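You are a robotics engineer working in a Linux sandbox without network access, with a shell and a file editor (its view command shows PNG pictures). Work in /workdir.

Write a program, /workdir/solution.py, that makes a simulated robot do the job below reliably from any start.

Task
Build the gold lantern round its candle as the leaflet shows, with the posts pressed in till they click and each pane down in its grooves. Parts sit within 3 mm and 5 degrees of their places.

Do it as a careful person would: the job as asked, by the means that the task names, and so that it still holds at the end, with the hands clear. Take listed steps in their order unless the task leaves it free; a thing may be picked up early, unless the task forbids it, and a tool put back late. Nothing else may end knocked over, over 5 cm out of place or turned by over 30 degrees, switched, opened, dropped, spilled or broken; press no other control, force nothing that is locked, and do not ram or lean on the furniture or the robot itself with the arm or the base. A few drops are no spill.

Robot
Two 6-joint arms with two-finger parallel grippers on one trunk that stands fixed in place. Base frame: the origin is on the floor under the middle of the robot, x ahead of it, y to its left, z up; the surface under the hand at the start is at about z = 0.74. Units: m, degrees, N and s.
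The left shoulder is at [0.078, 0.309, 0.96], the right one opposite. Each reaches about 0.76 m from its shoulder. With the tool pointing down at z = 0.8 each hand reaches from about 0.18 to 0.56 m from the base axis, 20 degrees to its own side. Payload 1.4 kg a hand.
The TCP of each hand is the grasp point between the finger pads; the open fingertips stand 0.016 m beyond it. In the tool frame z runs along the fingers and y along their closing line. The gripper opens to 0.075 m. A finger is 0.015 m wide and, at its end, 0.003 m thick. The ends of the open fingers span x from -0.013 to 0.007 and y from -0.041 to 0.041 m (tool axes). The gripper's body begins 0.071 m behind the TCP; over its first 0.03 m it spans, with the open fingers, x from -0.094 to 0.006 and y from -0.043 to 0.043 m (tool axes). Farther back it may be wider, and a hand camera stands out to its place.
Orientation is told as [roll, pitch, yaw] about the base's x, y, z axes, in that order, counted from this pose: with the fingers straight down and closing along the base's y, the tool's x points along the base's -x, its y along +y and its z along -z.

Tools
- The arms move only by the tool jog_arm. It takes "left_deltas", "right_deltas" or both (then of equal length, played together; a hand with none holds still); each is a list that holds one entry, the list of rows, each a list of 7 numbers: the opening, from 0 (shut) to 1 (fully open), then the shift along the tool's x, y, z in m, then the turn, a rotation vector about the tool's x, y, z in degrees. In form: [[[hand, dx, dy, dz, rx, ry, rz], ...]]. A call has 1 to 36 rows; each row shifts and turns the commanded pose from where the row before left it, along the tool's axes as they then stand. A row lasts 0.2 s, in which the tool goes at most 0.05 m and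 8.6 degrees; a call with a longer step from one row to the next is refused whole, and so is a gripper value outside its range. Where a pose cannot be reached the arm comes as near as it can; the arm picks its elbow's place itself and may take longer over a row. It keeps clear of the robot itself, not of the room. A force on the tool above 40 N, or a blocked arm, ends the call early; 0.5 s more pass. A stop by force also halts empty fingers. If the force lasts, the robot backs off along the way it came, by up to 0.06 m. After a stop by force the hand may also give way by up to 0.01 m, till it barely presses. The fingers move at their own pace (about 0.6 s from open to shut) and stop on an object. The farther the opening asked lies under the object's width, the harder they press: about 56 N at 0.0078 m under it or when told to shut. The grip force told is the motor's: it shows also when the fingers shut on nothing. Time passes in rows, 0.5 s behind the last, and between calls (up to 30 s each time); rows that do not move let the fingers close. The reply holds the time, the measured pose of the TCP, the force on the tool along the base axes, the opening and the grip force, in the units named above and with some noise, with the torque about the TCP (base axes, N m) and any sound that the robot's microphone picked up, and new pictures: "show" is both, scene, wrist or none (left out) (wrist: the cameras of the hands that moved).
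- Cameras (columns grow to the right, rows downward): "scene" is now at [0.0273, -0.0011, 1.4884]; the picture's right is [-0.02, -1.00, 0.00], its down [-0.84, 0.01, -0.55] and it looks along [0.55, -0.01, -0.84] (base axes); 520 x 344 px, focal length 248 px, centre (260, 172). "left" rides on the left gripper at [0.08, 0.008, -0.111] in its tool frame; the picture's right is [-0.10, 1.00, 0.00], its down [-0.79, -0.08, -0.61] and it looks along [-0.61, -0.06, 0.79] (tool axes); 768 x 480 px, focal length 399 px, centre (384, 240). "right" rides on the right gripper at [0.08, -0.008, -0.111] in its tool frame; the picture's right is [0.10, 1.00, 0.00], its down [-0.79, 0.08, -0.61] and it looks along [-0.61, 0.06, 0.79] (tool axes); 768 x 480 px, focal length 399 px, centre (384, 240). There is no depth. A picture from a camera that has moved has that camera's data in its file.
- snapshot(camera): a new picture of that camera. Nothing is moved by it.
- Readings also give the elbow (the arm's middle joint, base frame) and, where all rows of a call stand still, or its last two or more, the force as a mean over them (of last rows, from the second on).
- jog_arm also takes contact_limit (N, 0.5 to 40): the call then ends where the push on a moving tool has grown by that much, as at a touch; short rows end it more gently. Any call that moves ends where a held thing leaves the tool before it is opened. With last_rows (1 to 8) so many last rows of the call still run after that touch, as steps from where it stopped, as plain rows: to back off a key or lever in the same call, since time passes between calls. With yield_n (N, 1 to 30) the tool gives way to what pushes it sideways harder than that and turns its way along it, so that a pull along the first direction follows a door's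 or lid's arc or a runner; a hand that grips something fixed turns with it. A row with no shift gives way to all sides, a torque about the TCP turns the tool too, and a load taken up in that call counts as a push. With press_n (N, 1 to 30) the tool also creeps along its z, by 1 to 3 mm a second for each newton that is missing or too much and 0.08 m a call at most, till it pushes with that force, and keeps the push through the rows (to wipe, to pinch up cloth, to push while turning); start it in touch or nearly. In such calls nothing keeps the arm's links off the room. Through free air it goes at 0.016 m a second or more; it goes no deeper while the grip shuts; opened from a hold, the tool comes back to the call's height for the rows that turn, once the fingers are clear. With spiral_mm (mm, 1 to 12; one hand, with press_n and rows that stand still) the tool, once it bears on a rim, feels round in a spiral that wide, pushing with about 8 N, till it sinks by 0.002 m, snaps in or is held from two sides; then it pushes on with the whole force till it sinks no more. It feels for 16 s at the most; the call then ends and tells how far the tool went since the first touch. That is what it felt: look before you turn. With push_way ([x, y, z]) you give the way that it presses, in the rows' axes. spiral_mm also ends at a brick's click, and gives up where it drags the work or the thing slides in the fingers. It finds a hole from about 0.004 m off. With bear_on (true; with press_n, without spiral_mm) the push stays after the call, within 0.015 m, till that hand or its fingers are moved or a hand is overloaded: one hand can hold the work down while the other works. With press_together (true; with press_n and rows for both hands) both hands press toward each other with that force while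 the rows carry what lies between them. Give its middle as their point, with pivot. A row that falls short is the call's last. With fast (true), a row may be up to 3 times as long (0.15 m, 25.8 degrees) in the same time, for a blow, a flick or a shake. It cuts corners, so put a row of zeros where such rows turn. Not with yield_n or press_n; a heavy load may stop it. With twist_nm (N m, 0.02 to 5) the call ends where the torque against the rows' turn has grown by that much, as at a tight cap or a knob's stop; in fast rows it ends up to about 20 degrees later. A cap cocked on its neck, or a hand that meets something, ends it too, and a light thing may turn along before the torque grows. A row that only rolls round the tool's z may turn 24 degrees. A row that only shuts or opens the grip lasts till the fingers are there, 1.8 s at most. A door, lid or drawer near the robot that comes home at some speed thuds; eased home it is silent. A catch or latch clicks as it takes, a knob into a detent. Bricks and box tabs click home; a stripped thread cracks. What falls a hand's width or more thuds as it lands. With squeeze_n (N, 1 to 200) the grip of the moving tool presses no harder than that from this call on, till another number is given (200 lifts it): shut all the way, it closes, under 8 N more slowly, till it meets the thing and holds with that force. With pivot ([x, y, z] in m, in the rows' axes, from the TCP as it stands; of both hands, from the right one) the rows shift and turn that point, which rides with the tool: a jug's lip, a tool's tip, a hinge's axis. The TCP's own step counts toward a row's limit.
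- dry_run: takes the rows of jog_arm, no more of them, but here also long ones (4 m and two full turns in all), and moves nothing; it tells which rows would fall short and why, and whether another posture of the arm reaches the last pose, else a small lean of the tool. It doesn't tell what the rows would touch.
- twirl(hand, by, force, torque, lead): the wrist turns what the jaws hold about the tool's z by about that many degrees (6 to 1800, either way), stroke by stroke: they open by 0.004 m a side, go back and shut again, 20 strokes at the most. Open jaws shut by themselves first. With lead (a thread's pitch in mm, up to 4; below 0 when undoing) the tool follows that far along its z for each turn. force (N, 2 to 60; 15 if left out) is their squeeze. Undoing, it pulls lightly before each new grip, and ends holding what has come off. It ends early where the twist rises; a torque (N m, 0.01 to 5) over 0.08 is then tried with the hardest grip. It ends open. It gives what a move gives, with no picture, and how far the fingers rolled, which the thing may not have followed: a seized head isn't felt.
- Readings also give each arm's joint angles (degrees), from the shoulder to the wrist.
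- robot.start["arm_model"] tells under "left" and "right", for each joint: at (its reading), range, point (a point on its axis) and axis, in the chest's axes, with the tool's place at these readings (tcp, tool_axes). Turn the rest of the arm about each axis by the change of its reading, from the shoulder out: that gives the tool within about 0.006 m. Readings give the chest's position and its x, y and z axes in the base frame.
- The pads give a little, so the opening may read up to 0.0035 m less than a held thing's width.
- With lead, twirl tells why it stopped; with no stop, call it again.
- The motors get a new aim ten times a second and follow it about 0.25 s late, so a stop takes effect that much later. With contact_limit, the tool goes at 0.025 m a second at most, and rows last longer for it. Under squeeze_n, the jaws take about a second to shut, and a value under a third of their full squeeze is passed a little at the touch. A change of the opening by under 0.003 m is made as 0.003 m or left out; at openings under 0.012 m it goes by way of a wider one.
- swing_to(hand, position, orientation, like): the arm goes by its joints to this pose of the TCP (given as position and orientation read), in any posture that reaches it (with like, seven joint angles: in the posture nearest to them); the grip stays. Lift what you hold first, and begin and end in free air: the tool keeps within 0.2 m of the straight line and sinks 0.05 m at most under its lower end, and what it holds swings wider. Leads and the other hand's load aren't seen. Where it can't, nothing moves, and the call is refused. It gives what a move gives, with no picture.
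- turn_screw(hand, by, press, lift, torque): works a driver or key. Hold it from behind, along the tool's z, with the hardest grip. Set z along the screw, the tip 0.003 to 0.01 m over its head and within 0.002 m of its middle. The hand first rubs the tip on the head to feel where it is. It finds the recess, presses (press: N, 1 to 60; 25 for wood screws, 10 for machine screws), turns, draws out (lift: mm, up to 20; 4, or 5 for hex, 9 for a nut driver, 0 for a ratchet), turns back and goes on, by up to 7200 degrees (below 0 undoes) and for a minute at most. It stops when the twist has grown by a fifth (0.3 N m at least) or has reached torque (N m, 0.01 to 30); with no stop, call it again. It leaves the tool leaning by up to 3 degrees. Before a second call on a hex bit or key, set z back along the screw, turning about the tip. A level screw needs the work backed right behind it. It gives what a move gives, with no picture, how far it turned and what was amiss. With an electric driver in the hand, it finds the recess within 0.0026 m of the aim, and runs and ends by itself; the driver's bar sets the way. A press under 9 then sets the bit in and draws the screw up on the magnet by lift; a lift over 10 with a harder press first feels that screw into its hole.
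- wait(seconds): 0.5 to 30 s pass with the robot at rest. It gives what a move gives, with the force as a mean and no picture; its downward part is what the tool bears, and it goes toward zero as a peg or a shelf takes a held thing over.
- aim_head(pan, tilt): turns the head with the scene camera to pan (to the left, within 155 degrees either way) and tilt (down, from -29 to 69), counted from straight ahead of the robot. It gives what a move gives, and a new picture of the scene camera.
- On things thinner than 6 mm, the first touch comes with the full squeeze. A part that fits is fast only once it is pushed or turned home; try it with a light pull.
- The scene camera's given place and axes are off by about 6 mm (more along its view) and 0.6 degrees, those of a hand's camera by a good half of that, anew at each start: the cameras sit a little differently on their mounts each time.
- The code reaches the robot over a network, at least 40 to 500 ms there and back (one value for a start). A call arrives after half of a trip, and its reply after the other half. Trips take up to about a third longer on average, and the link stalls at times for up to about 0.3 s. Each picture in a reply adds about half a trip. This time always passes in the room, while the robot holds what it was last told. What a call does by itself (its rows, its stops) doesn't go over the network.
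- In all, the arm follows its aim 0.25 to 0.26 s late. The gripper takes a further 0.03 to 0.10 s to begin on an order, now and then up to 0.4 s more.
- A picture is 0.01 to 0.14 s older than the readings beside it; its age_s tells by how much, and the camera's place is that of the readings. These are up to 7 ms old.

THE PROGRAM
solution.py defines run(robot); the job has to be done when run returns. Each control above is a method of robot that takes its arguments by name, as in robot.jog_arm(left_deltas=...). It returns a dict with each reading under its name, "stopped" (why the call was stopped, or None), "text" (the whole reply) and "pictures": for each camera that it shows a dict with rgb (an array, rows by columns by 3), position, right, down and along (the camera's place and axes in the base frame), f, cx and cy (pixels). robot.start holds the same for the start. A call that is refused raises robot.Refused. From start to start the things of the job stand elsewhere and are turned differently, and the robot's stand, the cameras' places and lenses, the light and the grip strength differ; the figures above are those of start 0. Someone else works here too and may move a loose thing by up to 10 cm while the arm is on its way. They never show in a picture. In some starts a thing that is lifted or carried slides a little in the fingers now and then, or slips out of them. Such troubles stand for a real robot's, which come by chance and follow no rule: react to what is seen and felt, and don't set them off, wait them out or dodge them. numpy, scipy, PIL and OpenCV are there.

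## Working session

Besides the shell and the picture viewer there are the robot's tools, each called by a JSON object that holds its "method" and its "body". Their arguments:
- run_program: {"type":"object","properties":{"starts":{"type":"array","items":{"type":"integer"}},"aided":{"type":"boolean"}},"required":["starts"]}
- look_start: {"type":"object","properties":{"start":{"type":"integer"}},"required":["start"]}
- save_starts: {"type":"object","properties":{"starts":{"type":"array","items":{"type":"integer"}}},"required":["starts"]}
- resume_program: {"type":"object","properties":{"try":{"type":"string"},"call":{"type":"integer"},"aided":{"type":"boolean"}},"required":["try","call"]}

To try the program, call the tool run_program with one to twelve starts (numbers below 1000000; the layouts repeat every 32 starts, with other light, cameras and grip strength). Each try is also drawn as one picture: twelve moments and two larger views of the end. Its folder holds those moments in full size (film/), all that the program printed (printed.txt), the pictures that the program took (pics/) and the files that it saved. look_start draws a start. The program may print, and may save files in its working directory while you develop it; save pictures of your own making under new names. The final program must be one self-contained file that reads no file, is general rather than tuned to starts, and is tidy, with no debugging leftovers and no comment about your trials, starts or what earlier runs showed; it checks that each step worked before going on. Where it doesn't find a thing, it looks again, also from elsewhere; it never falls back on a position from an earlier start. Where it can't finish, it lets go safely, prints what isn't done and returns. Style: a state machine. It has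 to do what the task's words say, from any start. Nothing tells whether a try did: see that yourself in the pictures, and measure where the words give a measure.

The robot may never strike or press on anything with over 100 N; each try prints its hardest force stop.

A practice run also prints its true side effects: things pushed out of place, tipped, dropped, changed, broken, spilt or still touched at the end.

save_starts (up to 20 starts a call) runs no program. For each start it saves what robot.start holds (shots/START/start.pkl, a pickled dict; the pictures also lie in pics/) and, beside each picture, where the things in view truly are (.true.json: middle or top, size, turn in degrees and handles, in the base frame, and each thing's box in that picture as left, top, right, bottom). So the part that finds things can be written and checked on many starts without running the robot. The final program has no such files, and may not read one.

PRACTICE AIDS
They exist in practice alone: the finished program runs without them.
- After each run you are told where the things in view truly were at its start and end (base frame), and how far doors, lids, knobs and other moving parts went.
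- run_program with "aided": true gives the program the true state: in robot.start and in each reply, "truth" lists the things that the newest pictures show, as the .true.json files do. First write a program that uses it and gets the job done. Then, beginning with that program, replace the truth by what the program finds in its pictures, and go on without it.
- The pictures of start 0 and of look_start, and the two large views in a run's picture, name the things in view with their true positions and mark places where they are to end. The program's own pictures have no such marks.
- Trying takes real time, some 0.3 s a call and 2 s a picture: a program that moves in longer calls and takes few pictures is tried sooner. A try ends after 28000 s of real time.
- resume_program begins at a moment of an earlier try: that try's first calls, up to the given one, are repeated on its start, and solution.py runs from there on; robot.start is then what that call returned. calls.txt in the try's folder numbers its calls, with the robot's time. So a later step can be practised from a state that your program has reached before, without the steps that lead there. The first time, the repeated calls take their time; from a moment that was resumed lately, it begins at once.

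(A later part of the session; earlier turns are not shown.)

```bash
cd /workdir; cat src/40_arm.py src/44_route.py src/48_bench.py
```

```text
# --------------------------------------------------------------------------
# An arm: where it truly is, and how to move it
# --------------------------------------------------------------------------
FULL_OPENING = 0.075
SAG = np.array([0, 0.07, 0.03, 0.6, 0.6, 0])
STIFFNESS = np.radians([80, 80, 80, 10, 10, 10])
PLAY = doubt(0.9, 0.9, 0.3, 0.3)


class Trouble(Exception):
    """A step did not work out."""


def distance(A, B):
    """How far apart poses are, a turn counting as it would at 0.2 m."""
    cosine = ((A[..., :3, :3] * B[..., :3, :3]).sum((-1, -2)) - 1) / 2
    return np.linalg.norm(A[..., :3, 3] - B[..., :3, 3], axis=-1) + 0.2 * np.arccos(np.clip(cosine, -1, 1))


def miss(A, B):
    """How far a part is from a pose. Sideways counts most."""
    x, y, z, *turn = offset(inv(B) @ A)
    return norm([x, y, z / 2, *np.multiply(turn, 0.6)]) / 1000


class Arm(Node):
    """The estimated values are the joints' offsets and sag, the shift and lean
    of the arm's foot, and some play at the tool that changes as the arm moves."""

    def __init__(self, robot, belief, side):
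        super().__init__(belief, np.r_[1.2, 1.2, 1.2, 2.5, 2.5, 2.5, 0, 0.07, 0.1, 0.4, 0.6, 0, 8, 8, 8, 1, 1, 0, PLAY])
        self.robot, self.side = robot, side
        self.halted, self.clicks, self.weight = None, 0, 0.0
        self.handling, self.source, self.lifted = None, None, None
        self.play = slice(self.slots.stop - 6, self.slots.stop)
        self.hear(robot.start)
        self.aim, self.lead, self.asked_opening = self.read, np.eye(4), min(self.opening, FULL_OPENING)
        twist = self.slope()
        belief.expect_small((twist[:3] + np.cross(twist[3:].T, self.point()).T) * 1000, 6.0)
        picture = robot.start["pictures"][side]
        self.told_mount = inv(self.read) @ camera_pose(picture)
        self.camera = Node(belief, np.zeros(6), self.true_mount(picture))
        self.camera.parent = self

    def true_mount(self, picture):
        """The camera's place on the hand, from where it sees the fingers."""
        belief = Belief()
        nominal = pose(self.told_mount[:3, :3], (0.0805, 0.008 * SIDES[self.side], -0.1105))
        camera = Node(belief, doubt(4, 4, 0.3, 0.3), nominal)
        fingers = Thing(belief, "fingers", gripper_shape(self.side, self.opening)[1])
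        fit = fit_edges(belief, [View(picture, camera)], [fingers], list)
        return camera.pose() if fit.share() > 0.6 else nominal

    def hear(self, reply):
        R = Rotation.from_euler("xyz", reply[self.side + "_orientation"], degrees=True).as_matrix()
        self.read = pose(R, reply[self.side + "_position"]) @ DOWN
        self.opening = reply[self.side + "_opening"]

    def view(self):
        picture = self.robot.snapshot(camera=self.side)["pictures"][self.side]
        self.read = camera_pose(picture) @ inv(self.told_mount)
        self.belief.loosen(self.play, PLAY * 0.2)
        return View(picture, self.camera)

    def joints(self):
        return joint_angles(self.side, self.read)[0]

    def frames(self, q, x=None):
        """The true frames for joint readings."""
        x = self.belief.x[self.slots] if x is None else x
        bent = q + x[:6] + (SAG + x[6:12]) * weight_torques(self.side, q)
        frames = about(arm_foot(self.side), nudge(x[12:18])) @ arm_frames(self.side, bent)
        frames[:, 6] = frames[:, 6] @ nudge(x[18:])
        return frames

    def balls(self):
        return shunned(arm_balls(self.frames(self.joints()), self.opening))

    def relative(self, x):
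        key = self.read.tobytes() + x.tobytes()
        if getattr(self, "key", None) != key:
            self.key, self.tool = key, self.frames(self.joints(), x)[0, 6]
        return self.tool

    def joints_for(self, goals):
        """The joint readings at which the tool is truly at these poses."""
        q = joint_angles(self.side, goals)
        for _ in range(3):
            q = joint_angles(self.side, arm_frames(self.side, q)[:, 6] @ np.linalg.inv(self.frames(q)[:, 6]) @ goals)
        return q

    def rows(self, chain):
        return [[self.asked_opening / FULL_OPENING] + (offset(inv(a) @ b) / np.repeat([1000, 1], 3)).tolist()
                for a, b in zip(chain, chain[1:])]

    def allowed(self, aims):
        """Whether the robot would follow these commands."""
        rows = self.rows([self.aim] + list(aims)[::-(len(aims) // 36 + 1)][::-1])
        return "fall short" not in self.robot.dry_run(**{self.side + "_deltas": [rows]})["text"]

    def send(self, aims, step=0.045):
        """Command these poses in turn, in rows no longer than step."""
        before, chain = self.joints(), [self.aim]
        for aim in aims:
            start = chain[-1]
            count = int(max(distance(start, aim) / step, norm(offset(inv(start) @ aim)[3:]) / 8.3)) + 1
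            chain += [blend(start, aim, (k + 1) / count) for k in range(count)]
        rows = self.rows(chain)
        for first in range(0, len(rows), 36):
            reply = self.robot.jog_arm(**{self.side + "_deltas": [rows[first:first + 36]]})
            self.hear(reply)
            self.clicks += "snap" in reply["text"]
            self.aim = chain[min(first + 36, len(rows))]
            self.halted = reply["stopped"] or ("out of reach" if "out of reach" in reply["text"] else None)
            if self.halted:
                self.aim, self.lead = self.read, np.eye(4)
                break
        keep = 0.95 * np.exp(-norm(self.joints() - before) / 40)
        self.belief.loosen(self.play, PLAY * np.sqrt(1 - keep ** 2), keep)

    def bent(self, q, push):
        """The posture to command so that the soft joints, at the readings q, bear the load and push down."""
        frames = arm_frames(self.side, q)
        return q + joint_torques(self.side, frames, frames[:, 6, :3, 3], Z * (self.weight - push)) / STIFFNESS

    def aims_for(self, q, push=0.0):
        return arm_frames(self.side, self.bent(q, push))[:, 6]

    def move(self, goal, step=0.012):
        """Go straight to a true pose. The command leads it by what friction has asked for lately."""
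        q = self.joints_for(goal)
        if joint_room(q[0]) < -5:
            raise Trouble(f"the {self.side} arm cannot reach there")
        self.send(self.lead @ self.aims_for(q), step)
        if self.halted:
            raise Trouble(f"the {self.side} arm was halted: {self.halted}")

    def steer(self, goal, step=0.008):
        """Move, and learn from the miss for the next move."""
        self.move(goal, step)
        self.lead = blend(np.eye(4), goal @ inv(self.pose()), 0.5) @ self.lead

    def settle(self, goal, tolerance, part=np.eye(4)):
        """Steer till a part, given in the tool's frame, is close enough to where it should be."""
        for _ in range(8):
            if miss(self.pose() @ part, goal @ part) < tolerance:
                break
            self.steer(goal)

    def relax(self):
        """Stop pushing."""
        self.lead, aims = np.eye(4), self.aims_for(self.joints())
        if distance(self.aim, aims[0]) > 0.003:
            self.send(aims, 0.02)

    def holds(self, width):
        return max(0.0015, width - 0.004) < self.opening < width + 0.002

    def grip(self, opening):
        self.asked_opening = min(opening, FULL_OPENING)
        self.send([self.aim] * 2)


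# --------------------------------------------------------------------------
# Routes through free air
# --------------------------------------------------------------------------
def way_points(side, ends, random):
    """Ever more postures to go by: none, those over and behind both ends, then random ones round the way."""
    yield ends[:0]
    lengths = np.arange(0.03, 0.17, 0.03) + random.uniform(-0.01, 0.01)
    yield joint_angles(side, [tool for T in arm_frames(side, ends)[:, 6] for k in lengths
                              for tool in (shift(z=k) @ T, T @ shift(z=-k / 2))])
    for count in (25, 60, 120):
        q = ends[0] + (ends[1] - ends[0]) * random.choice([0, 0.1, 0.3, 0.5, 0.7, 0.9, 1], (count, 1))
        scatter = random.normal(size=(count, 6)) * random.uniform(0.2, 1.2, (count, 1))
        tools = arm_frames(side, q)[:, 6]
        tools[:, :3, 3] += np.c_[scatter[:, :2], np.abs(scatter[:, 2])] * 0.07
        yield np.vstack([q + scatter * [10, 22, 22, 25, 12, 12], joint_angles(side, tools)])


def find_route(arm, goal, obstacles, opening, load, margin, random):
    """Legs that lead from the arm's posture to the goal with a margin to everything, or None.
    A leg is closely spaced joint readings and the gap at each. A load is kept low, over the table."""
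    ends = np.array([arm.joints(), goal])
    frames = arm.frames(ends)
    end_balls, end_tools = arm_balls(frames, opening, load), frames[:, 6]
    end_gaps = obstacles.gaps(end_balls) - 0.001
    extent = (np.abs(end_balls[..., :2]) + end_balls[..., 3:]).max((0, 1))
    bounds = np.maximum(extent + 0.015, (0.53, 0.56))
    nearest = min(end_tools[:, 0, 3].min() - 0.015, 0.34) if load else 0.0
    innermost, highest = min(outreach(frames).min() - 0.005, 0.1), max(end_tools[:, 2, 3].max() + 0.05, 1.15)

    def check(q):
        frames = arm.frames(q)
        rows = arm_balls(frames, opening, load)
        gaps = obstacles.gaps(rows)
        needed = np.minimum(margin, (end_gaps + 0.2 * distance(frames[:, 6, None], end_tools)).min(1))
        within = (np.abs(rows[..., :2]) + rows[..., 3:] < bounds).all((1, 2)) & (frames[:, 6, 0, 3] > nearest)
        within &= (outreach(frames) > innermost) & (frames[:, 6, 2, 3] < highest)
        return gaps, (gaps >= needed) & within

    def leg(a, b):
        q = np.linspace(a, b, int(np.abs(b - a) @ [0.6, 0.6, 0.5, 0.4, 0.4, 0.2] / 0.45) + 2)[1:]
        if check(q[::len(q) // 8 + 1])[1].all():
            gaps, free = check(q)
            return (q, gaps) if free.all() else None

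    nodes, tried = ends, {}
    for extra in way_points(arm.side, ends, random):
        extra = np.vstack([ends, extra[joint_room(extra) > 1]])
        nodes = np.vstack([nodes, extra[2:][check(extra)[1][2:]]])
        tools = arm.frames(nodes)[:, 6]
        heights = np.maximum(tools[:, 2, 3] - end_tools[:, 2, 3].min(), 0) * bool(load)
        costs = distance(tools[:, None], tools) * (1 + 4 * (heights[:, None] + heights)) + 0.03
        for (a, b), found in tried.items():
            costs[a, b] = costs[a, b] if found else 99
        for _ in range(200):
            lengths, before = dijkstra(costs, indices=0, return_predecessors=True)
            if lengths[1] > 50:
                break
            order = [1]
            while order[0]:
                order.insert(0, before[order[0]])
            for a, b in zip(order, order[1:]):
                if (a, b) not in tried:
                    tried[a, b] = leg(nodes[a], nodes[b])
                if not tried[a, b]:
                    costs[a, b] = 99
                    break
            else:
                return [tried[pair] for pair in zip(order, order[1:])]
    return None


def paced(arm, legs):
    """Poses to command, one a row: slower at corners and where the gap is small."""
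    aims = [arm.aim]
    for q, gaps in legs:
        tools = arm.aims_for(q)
        left = np.minimum(distance(tools, aims[-1]), distance(tools, tools[-1]))
        steps = np.clip(np.minimum(gaps, 0.012 + 0.7 * left), 0.008, 0.04)
        for k, T in enumerate(tools):
            ahead = tools[min(k + 1, len(tools) - 1)]
            turn = norm(rotvec(aims[-1][:3, :3].T @ ahead[:3, :3]))
            if k == len(tools) - 1 or distance(aims[-1], ahead) > steps[k] or turn > 8:
                aims.append(T)
    return aims[1:]


# --------------------------------------------------------------------------
# The bench: all things, and keeping track of them
# --------------------------------------------------------------------------
POST_HOLES = [shift(x, 0, 0.02) for x in (-0.09, -0.03, 0.03, 0.09)]
PANE_SLOTS = [shift(0, y, 0.006) for y in (-0.075, -0.025, 0.025, 0.075)]
SLIDING, SWIVELLING = np.array([1, 0, 1, 0, 0.6, 0]), np.array([0.5, 0, 0.5, 0.6, 0.6, 0.6])
SLACK = {"post": SLIDING, "pane": SLIDING, "candle": SLIDING, "roof": SWIVELLING, "base": SWIVELLING}
ALONG_SLOT = np.eye(6)[0]
PERIODS = {"base": 90, "roof": 90, "candle": 1, "post block": 180, "pane block": 180}


class Bench:
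    def __init__(self, robot):
        self.robot, self.belief = robot, Belief()
        self.random, self.troubles = np.random.default_rng(1), 0
        self.left, self.right = self.arms = [Arm(robot, self.belief, side) for side in SIDES]
        self.head, self.edge, self.first_clue = Node(self.belief, [3.5, 3.5, 7, 0.5, 0.5, 0.5]), None, None
        kinds = ["base", "roof", "post block", "pane block", "candle"] + ["post"] * 4 + ["pane"] * 4
        self.things = [Thing(self.belief, kind) for kind in kinds]
        self.base, self.roof, self.post_block, self.pane_block, self.candle = self.things[:5]
        self.posts, self.panes = self.things[5:9], self.things[9:]
        for post, hole in zip(self.posts, POST_HOLES):
            post.put(self.post_block, hole, doubt(0.3, 0.2, 0.4, 0.8))
        for pane, slot in zip(self.panes, PANE_SLOTS):
            pane.put(self.pane_block, slot, [0.7, 0.4, 0.2, 0.6, 0.2, 0.4])

    def other(self, arm):
        return self.right if arm is self.left else self.left

    def whim(self, shape=None):
        """Random extra costs, so that what has led to trouble is not simply done again."""
        return self.random.uniform(0, 0.2 * min(self.troubles, 4), shape)

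    def placed(self):
        return [thing for thing in self.things if thing.placed()]

    def family(self, head):
        """A thing or an arm's load, with all that rides on it."""
        members = [head] if isinstance(head, Thing) else []
        for thing in self.things:
            if thing.parent is head and thing.known:
                members += self.family(thing)
        return members

    def support(self, head, seen, missing):
        """How many more of a family showed than failed to."""
        return sum((thing in seen) - (thing in missing) for thing in self.family(head))

    def load(self, arm):
        return [moved_balls(inv(arm.pose()) @ thing.pose(), BALLS[thing.kind]) for thing in self.family(arm)]

    def obstacles(self, arm, without=(), other_arm=True):
        """What an arm has to keep clear of. While a thing is lost, an empty hand stays well over the table."""
        things = [(thing.kind, thing.pose()) for thing in self.placed()
                  if thing not in without and thing not in self.family(arm)]
        obstacles = Obstacles(things, self.other(arm).balls() if other_arm else (), side=arm.side)
        obstacles.floor += 0.07 * (len(self.placed()) < len(self.things) and not self.family(arm))
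        return obstacles

    def clutter(self, without):
        """All but some things, as obstacles to what stands on the table."""
        return Obstacles([(thing.kind, thing.pose()) for thing in self.placed() if thing not in without], table=False)

    def on_table(self, rows):
        """Whether sets of balls lie wholly behind the table's near edge."""
        return (rows[..., 0] - rows[..., 3]).min(-1) > self.edge + 0.005

    def screens(self):
        screens = [(PLATFORM_SHAPE, PLATFORM, 0.005)]
        for arm in self.arms:
            frames = arm.frames(arm.joints())[0]
            screens.append((gripper_shape(arm.side, arm.opening)[0], frames[6], 0.001))
            screens += [(shape, frames[link], 0.0) for link, shape in LIMB_SHAPES.items()]
        return screens

    def scene_view(self, pan=0):
        self.robot.aim_head(pan=pan, tilt=52)
        picture = self.robot.snapshot(camera="scene")["pictures"]["scene"]
        self.head.local = camera_pose(picture)
        return View(picture, self.head, noise=2.0)

    def fit(self, views, things=None):
        return fit_edges(self.belief, views, self.placed() if things is None else things, self.screens)

    def judge(self, views):
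        """Fit the belief to views. Gives the things that are seen where they are
        believed to be, and those that should show but do not."""
        def least(thing):
            return 0.42 if thing.parent in self.arms else 0.55

        def poor(fit, share=least):
            return [thing for thing in fit.met if fit.count(thing) >= 25 and fit.share(thing) < share(thing)]

        saved, things = self.belief.save(), self.placed()
        fit = self.fit(views)
        suspects, missing, astray = poor(fit, lambda thing: 0.55), [], fit.share() < 0.55
        for _ in range(2 if suspects else 0):
            self.belief.restore(saved)
            for thing in suspects:
                thing.loosen(self.stray(thing) * (thing not in missing))
            for arm in self.arms:
                looking = any(view.camera is arm.camera for view in views)
                self.belief.loosen(arm.play, PLAY * 4 * (astray and looking or any(t.parent is arm for t in suspects)))
            fit = self.fit(views, [thing for thing in things if thing not in missing])
            missing += poor(fit)
            if not poor(fit):
                break
        if fit.share() < 0.5:
            self.belief.restore(saved)
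            return [], missing
        return [thing for thing in fit.met if fit.count(thing) >= 20 and fit.share(thing) >= least(thing)], missing

    @staticmethod
    def stray(thing):
        """How far a thing may have got from its place and still be fitted."""
        if thing.parent is ROOM:
            return np.maximum(thing.sigma, doubt(7, 0, 0, 5))
        return SLACK[thing.kind] * 7 if isinstance(thing.parent, Arm) else Bench.stray_in(thing.parent)

    @staticmethod
    def stray_in(holder):
        return ALONG_SLOT * 8 + 0.7 if holder.kind == "pane block" else doubt(1, 3, 1.5, 1.5)

    def look(self, *arms):
        return self.judge([arm.view() for arm in arms])

    def route(self, arm, goal):
        """Commands that take the tool to a true pose, clear of everything; None if there are none."""
        q, obstacles = arm.joints_for(goal), self.obstacles(arm)
        opening = arm.opening if self.family(arm) else max(arm.opening, arm.asked_opening)
        for margin, wary in ((0.025, 0.0), (0.014, 0.0), (0.014, 0.02), (0.007, 0.0), (0.007, 0.01)):
            obstacles.balls = self.other(arm).balls() + [0, 0, 0, wary]
            legs = find_route(arm, q[0], obstacles, opening, self.load(arm), margin, self.random)
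            if legs and arm.allowed(paced(arm, legs)):
                return paced(arm, legs)
        return None

    def travel(self, arm, *goals):
        """Go to the first of these poses that there is a way to, and tell which."""
        for number, goal in enumerate(goals):
            aims = joint_room(arm.joints_for(goal)[0]) > (-5 if goal is goals[-1] else 3) and self.route(arm, goal)
            if aims:
                arm.lead = np.eye(4)
                arm.send(aims)
                if arm.halted or distance(arm.pose(), goal) > 0.03:
                    raise Trouble(f"the {arm.side} arm did not get there: {arm.halted}")
                return number
        raise Trouble(f"the {arm.side} arm has no free way")

    def park(self, arm):
        """Take a hand aside; with a load, back to where it lifted that."""
        s = SIDES[arm.side]
        goal = arm.lifted if self.family(arm) else tool_pose((0.27, 0.40 * s, 1.03), 15 * s, 20)
        if distance(arm.pose(), goal) > 0.03:
            self.travel(arm, goal)

    def pattern(self, thing):
        riders = [rider for rider in self.family(thing)[1:] if rider.kind in ("post", "pane")]
        own = 0.5 if riders else 1.0
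        groups = [(colour, weight * own, points) for colour, weight, points in colour_pattern(thing.kind)]
        for rider in riders:
            colour, weight, points = colour_pattern(rider.kind)[0]
            groups.append((colour, weight * 0.5 / len(riders), carry(rider.local, points / 1000) * 1000))
        return groups

    def try_poses(self, thing, views, guesses, needed):
        """Fit a thing to views from each guess (score, parent, pose, doubt, pivot). Keeps the
        best if its score and the share of its edges that show add up to what is needed."""
        before, trials = (dict(vars(thing)), self.belief.save()), []
        for score, *guess in guesses:
            thing.put(*guess)
            fit = self.fit(views)
            trials.append((score + fit.share(*self.family(thing)), (dict(vars(thing)), self.belief.save())))
            self.belief.restore(before[1])
        merit, (attributes, state) = max([(needed, before)] + trials, key=lambda trial: trial[0])
        vars(thing).update(attributes)
        self.belief.restore(state)
        return merit > needed

    def search(self, thing, view):
        """Look all over the table for a thing that stands upright. Tells whether it was found."""
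        family, guesses, period = self.family(thing), [], PERIODS[thing.kind]
        yaws = yaw_of(thing.pose()) + np.arange(-period / 2, period / 2, 6)
        for score, x, y, yaw in colour_search(view, self.pattern(thing), yaws, 6):
            T = standing(x, y, yaw, TABLE)
            if score > 0.45 and self.clutter(family).gaps(moved_balls(T, BALLS[thing.kind])) > -0.012:
                guesses.append((score, ROOM, T, doubt(6, 0.1, 0.05, 4)))
        return self.try_poses(thing, [view], guesses, 1.45)
```

```bash
cd /workdir; cat src/52_plan.py src/56_skills.py
```

```text
# --------------------------------------------------------------------------
# Choosing grips, a place to watch from, and a site for the base
# --------------------------------------------------------------------------
PAD = shift(-0.002, 0, 0.007)
SOCKETS = [spin(90 * k) @ shift(0.048, 0.048, 0.02) for k in range(4)]
GROOVES = [spin(90 * k) @ shift(0, 0.048, 0.02) for k in range(4)]
CANDLE_PLACE, ROOF_PLACE = shift(z=0.02), shift(z=0.132)
POST_HEIGHT = 0.12
LEEWAY = 0.03
JOSTLED = doubt(0.5, 0, 0, 0.5)
WEIGHTS = {"base": 7.0, "roof": 2.3, "candle": 0.7, "post": 0.5, "pane": 0.6}


class Handling:
    """How a kind of thing is held. holds are (cost, tool pose in the thing's frame);
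    the thing looks the same after a turn by period. Lengths are in m."""

    def __init__(self, holds, period, width, opening, back, lift, rise, push=0.0):
        self.costs, self.holds = (np.array(column) for column in zip(*holds))
        self.turns = turns(2, np.arange(0, 360, period))
        self.width, self.opening, self.back, self.lift, self.rise = width, opening, back, lift, rise
        self.push = push

    def tools(self, T):
        """Tool poses for each hold and each turn, with the thing at T."""
        return T @ self.turns @ self.holds[:, None]


def holds(point, yaws, tilts, best_tilt, at=PAD):
    return [(abs(tilt - best_tilt) / 60, tool_pose(point, yaw, tilt) @ inv(at)) for yaw in yaws for tilt in tilts]


HANDLING = {
    "candle": Handling(holds((0, 0, 0.045), [0], range(0, 66, 8), 16), 15, 0.04, 0.075, 0.055, 0.02, 0.025),
    "post": Handling(holds((0, 0, 0.087), [0], range(8, 56, 6), 22), 90, 0.018, 0.042, 0.055, 0.026, 0.026, 36),
    "pane": Handling(holds((0, 0, 0.096), [0], range(-30, 46, 5), 20), 180, 0.004, 0.026, 0.047, 0.028, 0.132),
    "roof": Handling(holds((0, 0, 0.058), range(0, 90, 15), range(0, 46, 9), 18), 90, 0.028, 0.06, 0.045, 0.02, 0.026),
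    "base": Handling(holds((0, 0, 0.0225), range(0, 90, 15), range(0, 41, 8), 8, shift(0.004, 0, 0.016)), 90,
                     0.05, 0.075, 0.04, 0.008, 0.008),
}

FALLEN = {
    "candle": Handling(holds((0, 0, 0.04), [0], range(-176, 180, 8), 16), 15, 0.04, 0.075, 0.045, 0.02, 0.025),
    "post": Handling(holds((0, 0, 0.085), [0], range(-176, 180, 8), 22, shift(-0.002, 0, 0.012)),
                     90, 0.018, 0.05, 0.04, 0.026, 0.026),
}
LYING = {"candle": pose(rot(Y * 90), (-0.03, 0, 0.02)), "post": pose(rot(Y * 90), (-0.055, 0, 0.009)),
         "pane": pose(rot(X * 90), (0, 0.058, 0.002))}


def handling_of(thing):
    if isinstance(thing.parent, Arm):
        return thing.parent.handling
    return FALLEN.get(thing.kind, HANDLING[thing.kind]) if lean_of(thing.pose()) > 15 else HANDLING[thing.kind]


def lift_of(thing):
    """How far a thing has to be lifted to come free."""
    handling = handling_of(thing)
    return handling.rise if getattr(thing.parent, "kind", None) == "base" else handling.lift


def ease(arm, handling, T, obstacles, lift, push=0.0):
    """For each hold and turn, from 1 down to 0 or less: how well the arm reaches a thing
    at T, pushes it down, lifts it and backs off from it, clear of the obstacles."""
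    tools = handling.tools(T)
    flat = tools.reshape(-1, 4, 4)
    phases = np.stack([flat, flat @ shift(z=-handling.back), shift(z=lift) @ flat], 1)
    quality = np.full(len(flat), -1.0)
    near = joint_room(joint_angles(arm.side, flat)) > -7
    if near.any():
        q = arm.joints_for(phases[near].reshape(-1, 4, 4))
        gaps = obstacles.gaps(arm_balls(arm.frames(q), handling.opening))
        quality[near] = np.minimum((joint_room(q) - 1) / 20, (gaps - 0.002) / 0.012).reshape(-1, 3).min(1)
        if push:
            q = arm.bent(q[::3], push)
            gaps = Obstacles([], table=False, side=arm.side).gaps(arm_balls(arm_frames(arm.side, q), handling.width))
            quality[near] = np.minimum(quality[near], np.minimum(joint_room(q) / 8, gaps / 0.015))
    return np.minimum(quality, 1).reshape(tools.shape[:2])


def strain(quality):
    return np.where(quality > 0, (1 - quality) ** 2 * 2, np.inf)


def best_grip(bench, thing, goal, arms):
    """The cheapest way to take a thing to a goal: (cost, arm, tool pose in the thing's frame)."""
    handling, options = handling_of(thing), []
    for arm in arms:
        here, there = (bench.obstacles(arm, without, other_arm=False) for without in ([thing], bench.family(thing)))
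        take = strain(ease(arm, handling, thing.pose(), here, lift_of(thing)))
        leave = strain(ease(arm, handling, goal, there, handling.rise, handling.push)).min(1)
        costs = take + (leave + handling.costs)[:, None] + bench.whim(take.shape)
        hold, turn = np.unravel_index(costs.argmin(), costs.shape)
        options.append((costs[hold, turn], arm, handling.turns[turn] @ handling.holds[hold]))
    return min(options, key=lambda option: option[0])


def best_turn(bench, arm, thing, goal, handling):
    """Of the poses at the goal that look alike, the easiest for a held thing, and its cost."""
    held = Handling([(0, inv(thing.pose()) @ arm.pose())], 360 / len(handling.turns), handling.width,
                    handling.opening, handling.back, handling.lift, handling.rise, handling.push)
    costs = strain(ease(arm, held, goal, bench.obstacles(arm, other_arm=False), held.rise, held.push) * 0.9 + 0.1)[0]
    costs = costs + 0.1 * distance(held.tools(goal)[0], arm.pose())
    return held.turns[costs.argmin()], costs.min()


def best_views(bench, arm, target, points, across=None, busy=None):
    """A few tool poses from which the arm's camera sees points round a target well, if
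    possible at right angles to a direction. busy gives tool poses and the load of
    the other arm, the first of them as it will stand for the picture."""
    obstacles, other = bench.obstacles(arm, other_arm=busy is None), bench.other(arm)
    screens = [(thing.shape, thing.pose(), -0.001) for thing in bench.placed() if thing.parent is not other]
    screens.append((PLATFORM_SHAPE, PLATFORM, 0.0))
    frames = other.frames(other.joints() if busy is None else other.joints_for(busy[0]))
    if busy is not None:
        obstacles.balls = shunned(arm_balls(frames, 0.045, busy[1]))
    screens += [(shape, frames[0, link], 0.0) for link, shape in LIMB_SHAPES.items()]
    screens.append((gripper_shape(other.side, other.opening)[0], frames[0, 6], 0.0))
    tools, merits = [], []
    for yaw, slope, span in itertools.product(range(-180, 180, 15), (16, 26, 37, 49, 62), (0.23, 0.28, 0.34, 0.42)):
        way = -tool_pose((0, 0, 0), yaw, 90 - slope)[:3, 2]
        T = tool_pose((0, 0, 0), yaw, 62 - slope)
        T[:3, 3] = target + way * span - T[:3, :3] @ arm.camera.local[:3, 3]
        tools.append(T)
        merits.append((1.15 - (0 if across is None else (way @ across) ** 2)) * np.cos(np.radians(slope - 20)) / span)
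    tools, merits = np.array(tools), np.array(merits) / (1 + bench.whim(len(merits)))
    near = joint_room(joint_angles(arm.side, tools)) > 8
    tools, merits = tools[near], merits[near]
    q = arm.joints_for(tools)
    rows = arm_balls(arm.frames(q), FULL_OPENING)
    inside = (np.abs(rows[..., :2]) + rows[..., 3:] < np.maximum((0.55, 0.56), np.abs(target[:2]))).all((1, 2))
    free = inside & (joint_room(q) > 4) & (outreach(arm.frames(q)) > 0.1) & (obstacles.gaps(rows) > 0.018)
    own, best = gripper_shape(arm.side, FULL_OPENING)[0], [(0.0, None)] * 4
    for merit, T in sorted(zip(merits[free], tools[free]), key=lambda pair: -pair[0]):
        if merit <= best[-1][0]:
            break
        camera = T @ arm.camera.local
        seen = carry(inv(camera), points)
        shown = (np.abs(seen[:, :2]) < seen[:, 2:] * (0.9, 0.57)).all(1)
        shown &= ~hidden_by(screens + [(own, T, 0.003)], camera[:3, 3], points)
        merit *= shown.mean() ** 2 * (1 - 0.3 * min(1, float(distance(T, arm.pose())) / 0.3))
        best = sorted(best + [(merit, T)], key=lambda pair: -pair[0])[:4]
    return [T for merit, T in best if merit > 0]


def site_cost(bench, site, movable):
    """How hard it would be to build on a base at this site; infinite if it cannot be done."""
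    lantern = [("post", site @ socket) for socket in SOCKETS]
    cost = 0.0
    for arm, parts, places in ((bench.left, bench.posts, SOCKETS), (bench.right, bench.panes, GROOVES),
                               (bench.left, [bench.roof], [ROOF_PLACE])):
        handling, worst = HANDLING[parts[0].kind], 0.0
        obstacles = bench.obstacles(arm, movable + parts[:1] * (len(parts) == 1), other_arm=False)
        leave = [strain(ease(arm, handling, site @ place, obstacles, handling.rise, handling.push)).min(1)
                 for place in places]
        for part in (part for part in parts if part.placed() and part.parent is not bench.base):
            around = bench.obstacles(arm, movable + parts, other_arm=False)
            take = strain(ease(arm, handling, part.pose(), around, handling.lift)).min(1)
            if take.min() == np.inf:
                take = handling.costs
            else:
                around.things += lantern
                take = strain(ease(arm, handling, part.pose(), around, handling.lift)).min(1)
            worst = max(worst, *[(take + place + handling.costs).min() for place in leave])
        cost += worst
    return cost


def best_site(bench, movable):
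    """Where the base should stand, and the cost. Things in movable are not in the way."""
    here = standing(*bench.base.point()[:2], yaw_of(bench.base.pose()), TABLE)
    sites = np.array([standing(x, y, yaw, TABLE) for x, y, yaw in
                      lattice(np.arange(0.28, 0.45, 0.02), np.arange(-0.21, 0.1, 0.02), (-12, 3, 18))])
    sites = sites[bench.on_table(moved_balls(sites, BALLS["base"]))]
    gaps = bench.clutter(movable).gaps(moved_balls(sites, BALLS["base"]))
    guesses = np.linalg.norm(sites[:, :2, 3] - (0.33, -0.06), axis=1) * 4 + np.abs(sites[:, 1, 0] - 0.05) * 0.5
    guesses += np.where(gaps > 0.015, ramp(gaps, 0.05, 0.015) * 0.5, np.inf)
    best = (site_cost(bench, here, movable) - 0.2 + norm(here[:2, 3] - (0.33, -0.06)) * 4, here)
    for _ in range(12):
        k = guesses.argmin()
        if guesses[k] < best[0]:
            best = min(best, (guesses[k] + site_cost(bench, sites[k], movable), sites[k]), key=lambda pair: pair[0])
        guesses[distance(sites, sites[k]) < 0.03] = np.inf
    return best


def best_drag(bench, arm, handle, way):
    """The cost and the grip for sliding a block this way by a part that stands in it."""
    block, handling = handle.parent, HANDLING[handle.kind]
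    costs = handling.costs[:, None]
    for block.local in (pose(t=way) @ block.local, block.local):
        costs = costs + strain(ease(arm, handling, handle.pose(), bench.obstacles(arm, [handle], other_arm=False), 0))
    hold, turn = np.unravel_index(costs.argmin(), costs.shape)
    return costs.min(), handling.turns[turn] @ handling.holds[hold]


def best_draw(bench, arm, parts, goal):
    """How to draw a block nearer so that all its parts come in reach: the cost, the part
    to hold it by, and the shift. The block has to go most of the way back."""
    handle = min(parts, key=lambda part: norm(part.point()[:2] - arm_foot(arm.side)[:2]))
    block, options = handle.parent, [(np.inf, None, None)]
    home, start, others = block.local, block.pose(), bench.clutter(bench.family(block))
    inward = bearing(arm_foot(arm.side) - block.point())
    for turn, length in itertools.product(range(-45, 46, 15), np.arange(LEEWAY, 0.2, 0.025)):
        way = heading(inward + turn) * length
        swept = moved_balls(np.array([pose(t=way * part) @ start for part in np.linspace(0, 1, 8)]), BALLS[block.kind])
        gaps, slip = others.gaps(swept), abs(way @ start[:3, 0]) * (handle.kind == "pane")
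        if gaps.min() > min(0.012, gaps[0] - 0.001) and bench.on_table(swept[-1]) and slip < 0.04:
            cost = best_drag(bench, arm, handle, way)[0] / 2 + 3 * length + 25 * slip + abs(turn) / 200
            block.local = pose(t=way) @ home
            cost += max(best_grip(bench, part, goal, [arm])[0] for part in parts if part is not handle)
            block.local = pose(t=unit(way) * LEEWAY) @ home
            options.append((cost + min(best_grip(bench, handle, goal, [arm])[0], 4) / 4, handle, way))
            block.local = home
    return min(options, key=lambda option: option[0])


def best_rest(bench, thing, goals, arms):
    """A way to lay a fallen thing down so that it can then be taken to one of the goals:
    (cost, arm, tool pose in the thing's frame, the thing's new pose)."""
    others, now, options = bench.clutter([thing]), thing.local, [(np.inf, None, None, None)]
    for _ in range(400):
        rest = standing(*bench.random.uniform((0.28, -0.25, 0), (0.5, 0.25, 360)), TABLE) @ LYING[thing.kind]
        rows = moved_balls(rest, BALLS[thing.kind])
        if others.gaps(rows) > 0.025 and bench.on_table(rows - [0.03, 0, 0, 0]) and len(options) < 12:
            cost, arm, hold = best_grip(bench, thing, rest, arms)
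            if cost < np.inf:
                thing.local = rest @ inv(thing.pose()) @ now
                cost += min(best_grip(bench, thing, goal, arms)[0] for goal in goals) * 2
                thing.local = now
                options += [(cost, arm, hold, rest)] * bool(cost < np.inf)
    return min(options, key=lambda option: option[0])


# --------------------------------------------------------------------------
# Taking things and setting them in
# --------------------------------------------------------------------------
def see(bench, wanted, *arms):
    """Look with these hands, and insist that each wanted thing, or what rides on it, shows where it should."""
    for _ in range(2):
        seen, missing = bench.look(*arms)
        lost = [thing for thing in wanted if bench.support(thing, seen, missing) < 1]
        if not lost:
            break
    for thing in wanted:
        thing.misses = thing.misses + 1 if thing in lost else 0
    if lost:
        raise Trouble(f"the {lost[0].kind} is not seen where it should be")


def grip(bench, arm, thing, hold):
    """Grip a thing with the tool at hold, given in the thing's frame."""
    def short_of(length):
        return thing.pose() @ hold @ shift(z=-length)

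    handling = arm.handling = handling_of(thing)
    arm.asked_opening = handling.opening
    bench.park(bench.other(arm))
    for _ in range(3):
        bench.travel(arm, short_of(handling.back))
        see(bench, [thing], arm)
        if distance(arm.pose(), short_of(handling.back)) < 0.015:
            break
    arm.settle(short_of(handling.back - 0.015), 0.003)
    arm.steer(short_of(0.006))
    see(bench, [thing], arm)
    arm.settle(short_of(0), 0.0014)
    arm.grip(0.0)
    if not arm.holds(handling.width):
        raise Trouble(f"the fingers missed the {thing.kind}")


def take(bench, arm, thing, hold):
    """Grip a thing and lift it. The fingers centre it and turn it square to them."""
    grip(bench, arm, thing, hold)
    hold = hold @ nudge(offset(inv(thing.pose() @ hold) @ arm.pose()) * [1, 0, 1, 0, 1, 0])
    arm.source = thing.parent, inv(thing.parent.pose()) @ thing.pose()
    arm.lifted = shift(z=lift_of(thing)) @ arm.pose()
    thing.parent.loosen(JOSTLED)
    thing.put(arm, inv(hold), SLACK[thing.kind] * 2 + [0, 0.2, 0, 0.3, 0, 0.5], hold @ PAD)
    arm.weight, arm.lead = sum(WEIGHTS[part.kind] for part in bench.family(arm)), np.eye(4)
    while arm.lifted[2, 3] - arm.point()[2] > 0.035:
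        arm.steer(blend(arm.pose(), arm.lifted, 0.025 / (arm.lifted[2, 3] - arm.point()[2])))
    arm.settle(arm.lifted, 0.0025)
    see(bench, [thing], arm)


def drag_block(bench, arm, handle, way):
    """Slide a block over the table by one of the parts that stand in it. A pane may slip along its slot."""
    block = handle.parent
    grip(bench, arm, handle, best_drag(bench, arm, handle, way)[1])
    start, first = arm.pose(), block.local
    try:
        for part in np.linspace(0, 1, int(norm(way) / 0.015) + 2)[1:]:
            arm.steer(pose(t=way * part) @ start)
        arm.settle(pose(t=way) @ start, 0.003)
    finally:
        block.local = shift(*(arm.point() - start[:3, 3])[:2]) @ first
        slip = ALONG_SLOT * abs(way @ first[:3, 0]) * 300 * (handle.kind == "pane")
        block.loosen(doubt(3, 0, 0, 3) + slip)
        handle.loosen(slip)
    arm.relax()
    arm.grip(arm.handling.opening)
    arm.steer(arm.pose() @ shift(z=-arm.handling.back), 0.012)
    see(bench, [block], arm)


def back_off(bench, arm):
    """Get a hand out of a tight place: upward with a load, else backward."""
    load = bench.load(arm)
    lengths = np.arange(0, 0.16 if load else 0.07, 0.01)
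    tools = np.array([shift(z=k) @ arm.pose() if load else arm.pose() @ shift(z=-k) for k in lengths])
    q = arm.joints_for(tools)
    gaps = bench.obstacles(arm, other_arm=False).gaps(arm_balls(arm.frames(q), arm.opening, load))
    best = np.where(np.minimum.accumulate(joint_room(q)) > -2, np.minimum(gaps, 0.02), -1).argmax()
    for tool in tools[1:best + 1][::-2][::-1]:
        arm.steer(tool)


class Carry:
    """A thing in a hand, bound for a pose on another thing or in the room.
    place is an upright frame there, and rest is how the thing is to sit in it."""

    def __init__(self, bench, thing, onto, goal):
        self.bench, self.thing, self.onto = bench, thing, onto
        self.arm, self.eyes, self.handling = thing.parent, [thing.parent], thing.parent.handling
        turn, self.cost = best_turn(bench, self.arm, thing, onto.pose() @ goal, self.handling)
        self.place = standing(*goal[:2, 3], yaw_of(goal), goal[2, 3])
        self.rest, self.landmarks = inv(self.place) @ goal @ turn, []

    def tool(self, away):
        """The tool's pose when the thing is this far away from its place."""
        return self.onto.pose() @ self.place @ away @ self.rest @ inv(self.thing.pose()) @ self.arm.pose()

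    def away(self):
        return inv(self.onto.pose() @ self.place) @ self.thing.pose() @ inv(self.rest)

    def height(self):
        return self.away()[2, 3]

    def look(self, slid=0.0):
        """Look, allowing for a slide in the fingers by some mm."""
        self.thing.loosen(SLACK[self.thing.kind] * slid)
        see(self.bench, [self.thing] + self.landmarks, *self.eyes)

    def arrive(self):
        self.bench.park(self.bench.other(self.arm))
        for _ in range(3):
            self.bench.travel(self.arm, *[self.tool(shift(z=self.handling.rise + extra)) for extra in (0.014, 0)])
            self.look(5)
            if norm(self.away()[:2, 3]) < 0.015:
                return
        raise Trouble(f"the {self.thing.kind} does not get over its place")

    def watch(self, points, across):
        """Bring the other hand to where it sees some points at the place, across a direction."""
        other, points = self.bench.other(self.arm), carry(self.onto.pose() @ self.place, points)
        tools = np.array([self.tool(shift(z=self.height() * part)) for part in (0.8, 1, 0.4, 0)])
        swaying = [shift(*way) @ tool for tool in tools for way in lattice((-0.008, 0.008), (-0.008, 0.008), [-0.003])]
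        goals = best_views(self.bench, other, points.mean(0), points, across, (tools, self.bench.load(self.arm)))
        other.asked_opening = FULL_OPENING
        while goals:
            goals = goals[self.bench.travel(other, *goals) + 1:]
            if self.arm.allowed(self.arm.aims_for(self.arm.joints_for(np.array(swaying)))):
                self.eyes, self.landmarks = [self.arm, other], [self.onto]
                return self.look(5)
        self.bench.park(other)

    def tries(self, failure):
        """Count off tries. After each that failed, stop pushing and trust less what was seen."""
        for count in range(4):
            yield shift(*self.bench.random.normal(size=2) * 0.0003 * count)
            self.arm.relax()
            self.thing.loosen(SLACK[self.thing.kind] * 4 + 0.15)
            self.onto.loosen(JOSTLED * 2)
            for arm in self.eyes:
                self.bench.belief.loosen(arm.play, PLAY * 2)
        raise Trouble(failure)

    def steer(self, *aways):
        for away in aways:
            self.arm.steer(self.tool(away))

    def settle(self, away, tolerance):
        self.arm.settle(self.tool(away), tolerance, inv(self.arm.pose()) @ self.thing.pose())

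    def touched(self):
        """Look again after a touch, which may have moved things a little."""
        self.onto.loosen(JOSTLED)
        self.bench.belief.loosen(self.arm.play, PLAY * 0.7)
        self.look(0.8)

    def let_go(self):
        away = self.away()
        if self.onto is ROOM:
            level = standing(*away[:2, 3], yaw_of(away), 0)
            self.thing.put(ROOM, self.place @ level @ self.rest, doubt(2.5, 0.1, 0.05, 1.5), inv(self.rest))
        else:
            self.thing.put(self.onto, self.place @ self.rest, doubt(0.7, 2, 0.7, 0.7))
        self.onto.loosen(JOSTLED)
        self.arm.weight = 0.0
        self.arm.relax()
        self.arm.grip(self.handling.opening)
        self.arm.steer(self.arm.pose() @ shift(z=-self.handling.back), 0.012)
        self.look()

    def seated(self):
        x, y, z, *turn = offset(self.away())
        return norm([x, y, z]) < 2.6 and norm(turn[:2]) < 3


def lower_base(job):
    bench, arm, over = job.bench, job.arm, shift(z=job.handling.rise)
    path = np.array([blend(arm.pose(), job.tool(over), part) for part in np.linspace(0, 1, 25)])
    q, obstacles = arm.joints_for(path), bench.obstacles(arm)
    obstacles.floor = 0.0
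    gaps = obstacles.gaps(arm_balls(arm.frames(q), arm.opening, bench.load(arm)))
    if joint_room(q).min() > 0 and gaps.min() > min(0.008, gaps[0] - 0.001):
        for tool in path[6::6]:
            arm.steer(tool, 0.012)
    else:
        job.arrive()
    job.look(3)
    job.steer(shift(z=0.004), np.eye(4), shift(z=-0.003))


def lower(job, depth):
    """Set a thing down into a recess of this depth."""
    job.landmarks = [job.onto] * (job.onto is not ROOM)
    job.arrive()
    for aside in job.tries(f"the {job.thing.kind} does not go down into its place"):
        job.steer(shift(z=depth + 0.007))
        job.look()
        job.settle(aside @ shift(z=depth + 0.003), 0.0012)
        job.steer(*[aside @ shift(z=z) for z in np.linspace(depth - 0.003, -0.001, int(depth / 0.004) + 1)])
        job.touched()
        if job.height() < 0.003:
            return


def insert_post(job):
    """Tells whether it clicked. Held from the side, it is only stood in its socket."""
    arm, clicks = job.arm, job.arm.clicks
    job.arrive()
    job.watch(lattice((-0.011, 0.011), (-0.011, 0.011), (0.002, 0.015, 0.04)),
              heading(bearing(job.thing.point() - arm.camera.point())))
    for aside in job.tries("the post does not find its socket"):
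        job.steer(shift(z=0.021))
        job.look()
        job.steer(shift(z=0.018), aside @ shift(z=0.016))
        job.settle(aside @ shift(z=0.0145), 0.0009)
        job.steer(*[aside @ shift(z=z) for z in (0.0125, 0.01, 0.007, 0.003)])
        if job.height() < 0.009 or arm.clicks > clicks:
            break
    job.steer(shift(z=0.001))
    if not job.handling.push:
        return arm.clicks > clicks
    q = arm.joints()
    for force in range(8, 50, 4):
        if arm.clicks > clicks or arm.halted:
            break
        if len(job.eyes) > 1 and not arm.allowed(arm.aims_for(q, force)):
            job.bench.park(job.eyes.pop())
        arm.send(arm.aims_for(q, force), 0.01)
    arm.send(arm.aims_for(q), 0.015)
    if arm.clicks == clicks:
        raise Trouble("the post did not click")
    return True


def slide_pane(job):
    """One corner goes into its groove first, and its post guides the other corner in."""
    def cocked(x, z, tilt=3.6):
        return pose(rot(Y * tilt), (x / 1000, 0, POST_HEIGHT + z / 1000))

    job.arrive()
    job.watch(lattice((-0.043, -0.035, 0.035, 0.043), [0], (0.11, 0.123, 0.135)),
              (job.onto.pose() @ job.place)[:3, 0])
    for aside in job.tries("the pane does not find its grooves"):
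        job.steer(cocked(-1, 11))
        job.look()
        job.steer(cocked(-1, 7))
        job.settle(aside @ cocked(-1.2, 4.5), 0.0009)
        job.steer(*[aside @ cocked(*way) for way in ((-1.2, 2), (-1, -0.5), (1.4, -1), (1.8, -1.3), (1.4, -3.5),
                                                     (1.2, -6.5, 3), (1.2, -9, 2))])
        job.touched()
        if job.height() < POST_HEIGHT - 0.005:
            break
    job.steer(*[shift(z=z) for z in (0.105, 0.09, 0.07, 0.05, 0.03, 0.012, 0.003, -0.002)])
    job.touched()


def lower_roof(job):
    job.arrive()
    job.watch(lattice((-0.06, 0.06), (-0.06, 0.06), (-0.1, -0.05, -0.01, 0.02)),
              heading(bearing(job.thing.point() - job.arm.camera.point())))
    for aside in job.tries("the roof does not go down over the posts"):
        job.steer(shift(z=0.018))
        job.look()
        job.steer(shift(z=0.014))
        job.settle(aside @ shift(z=0.0105), 0.0009)
        job.steer(*[aside @ shift(z=z) for z in (0.007, 0.003, -0.001)])
        job.touched()
        if job.height() < 0.0028:
            return
```

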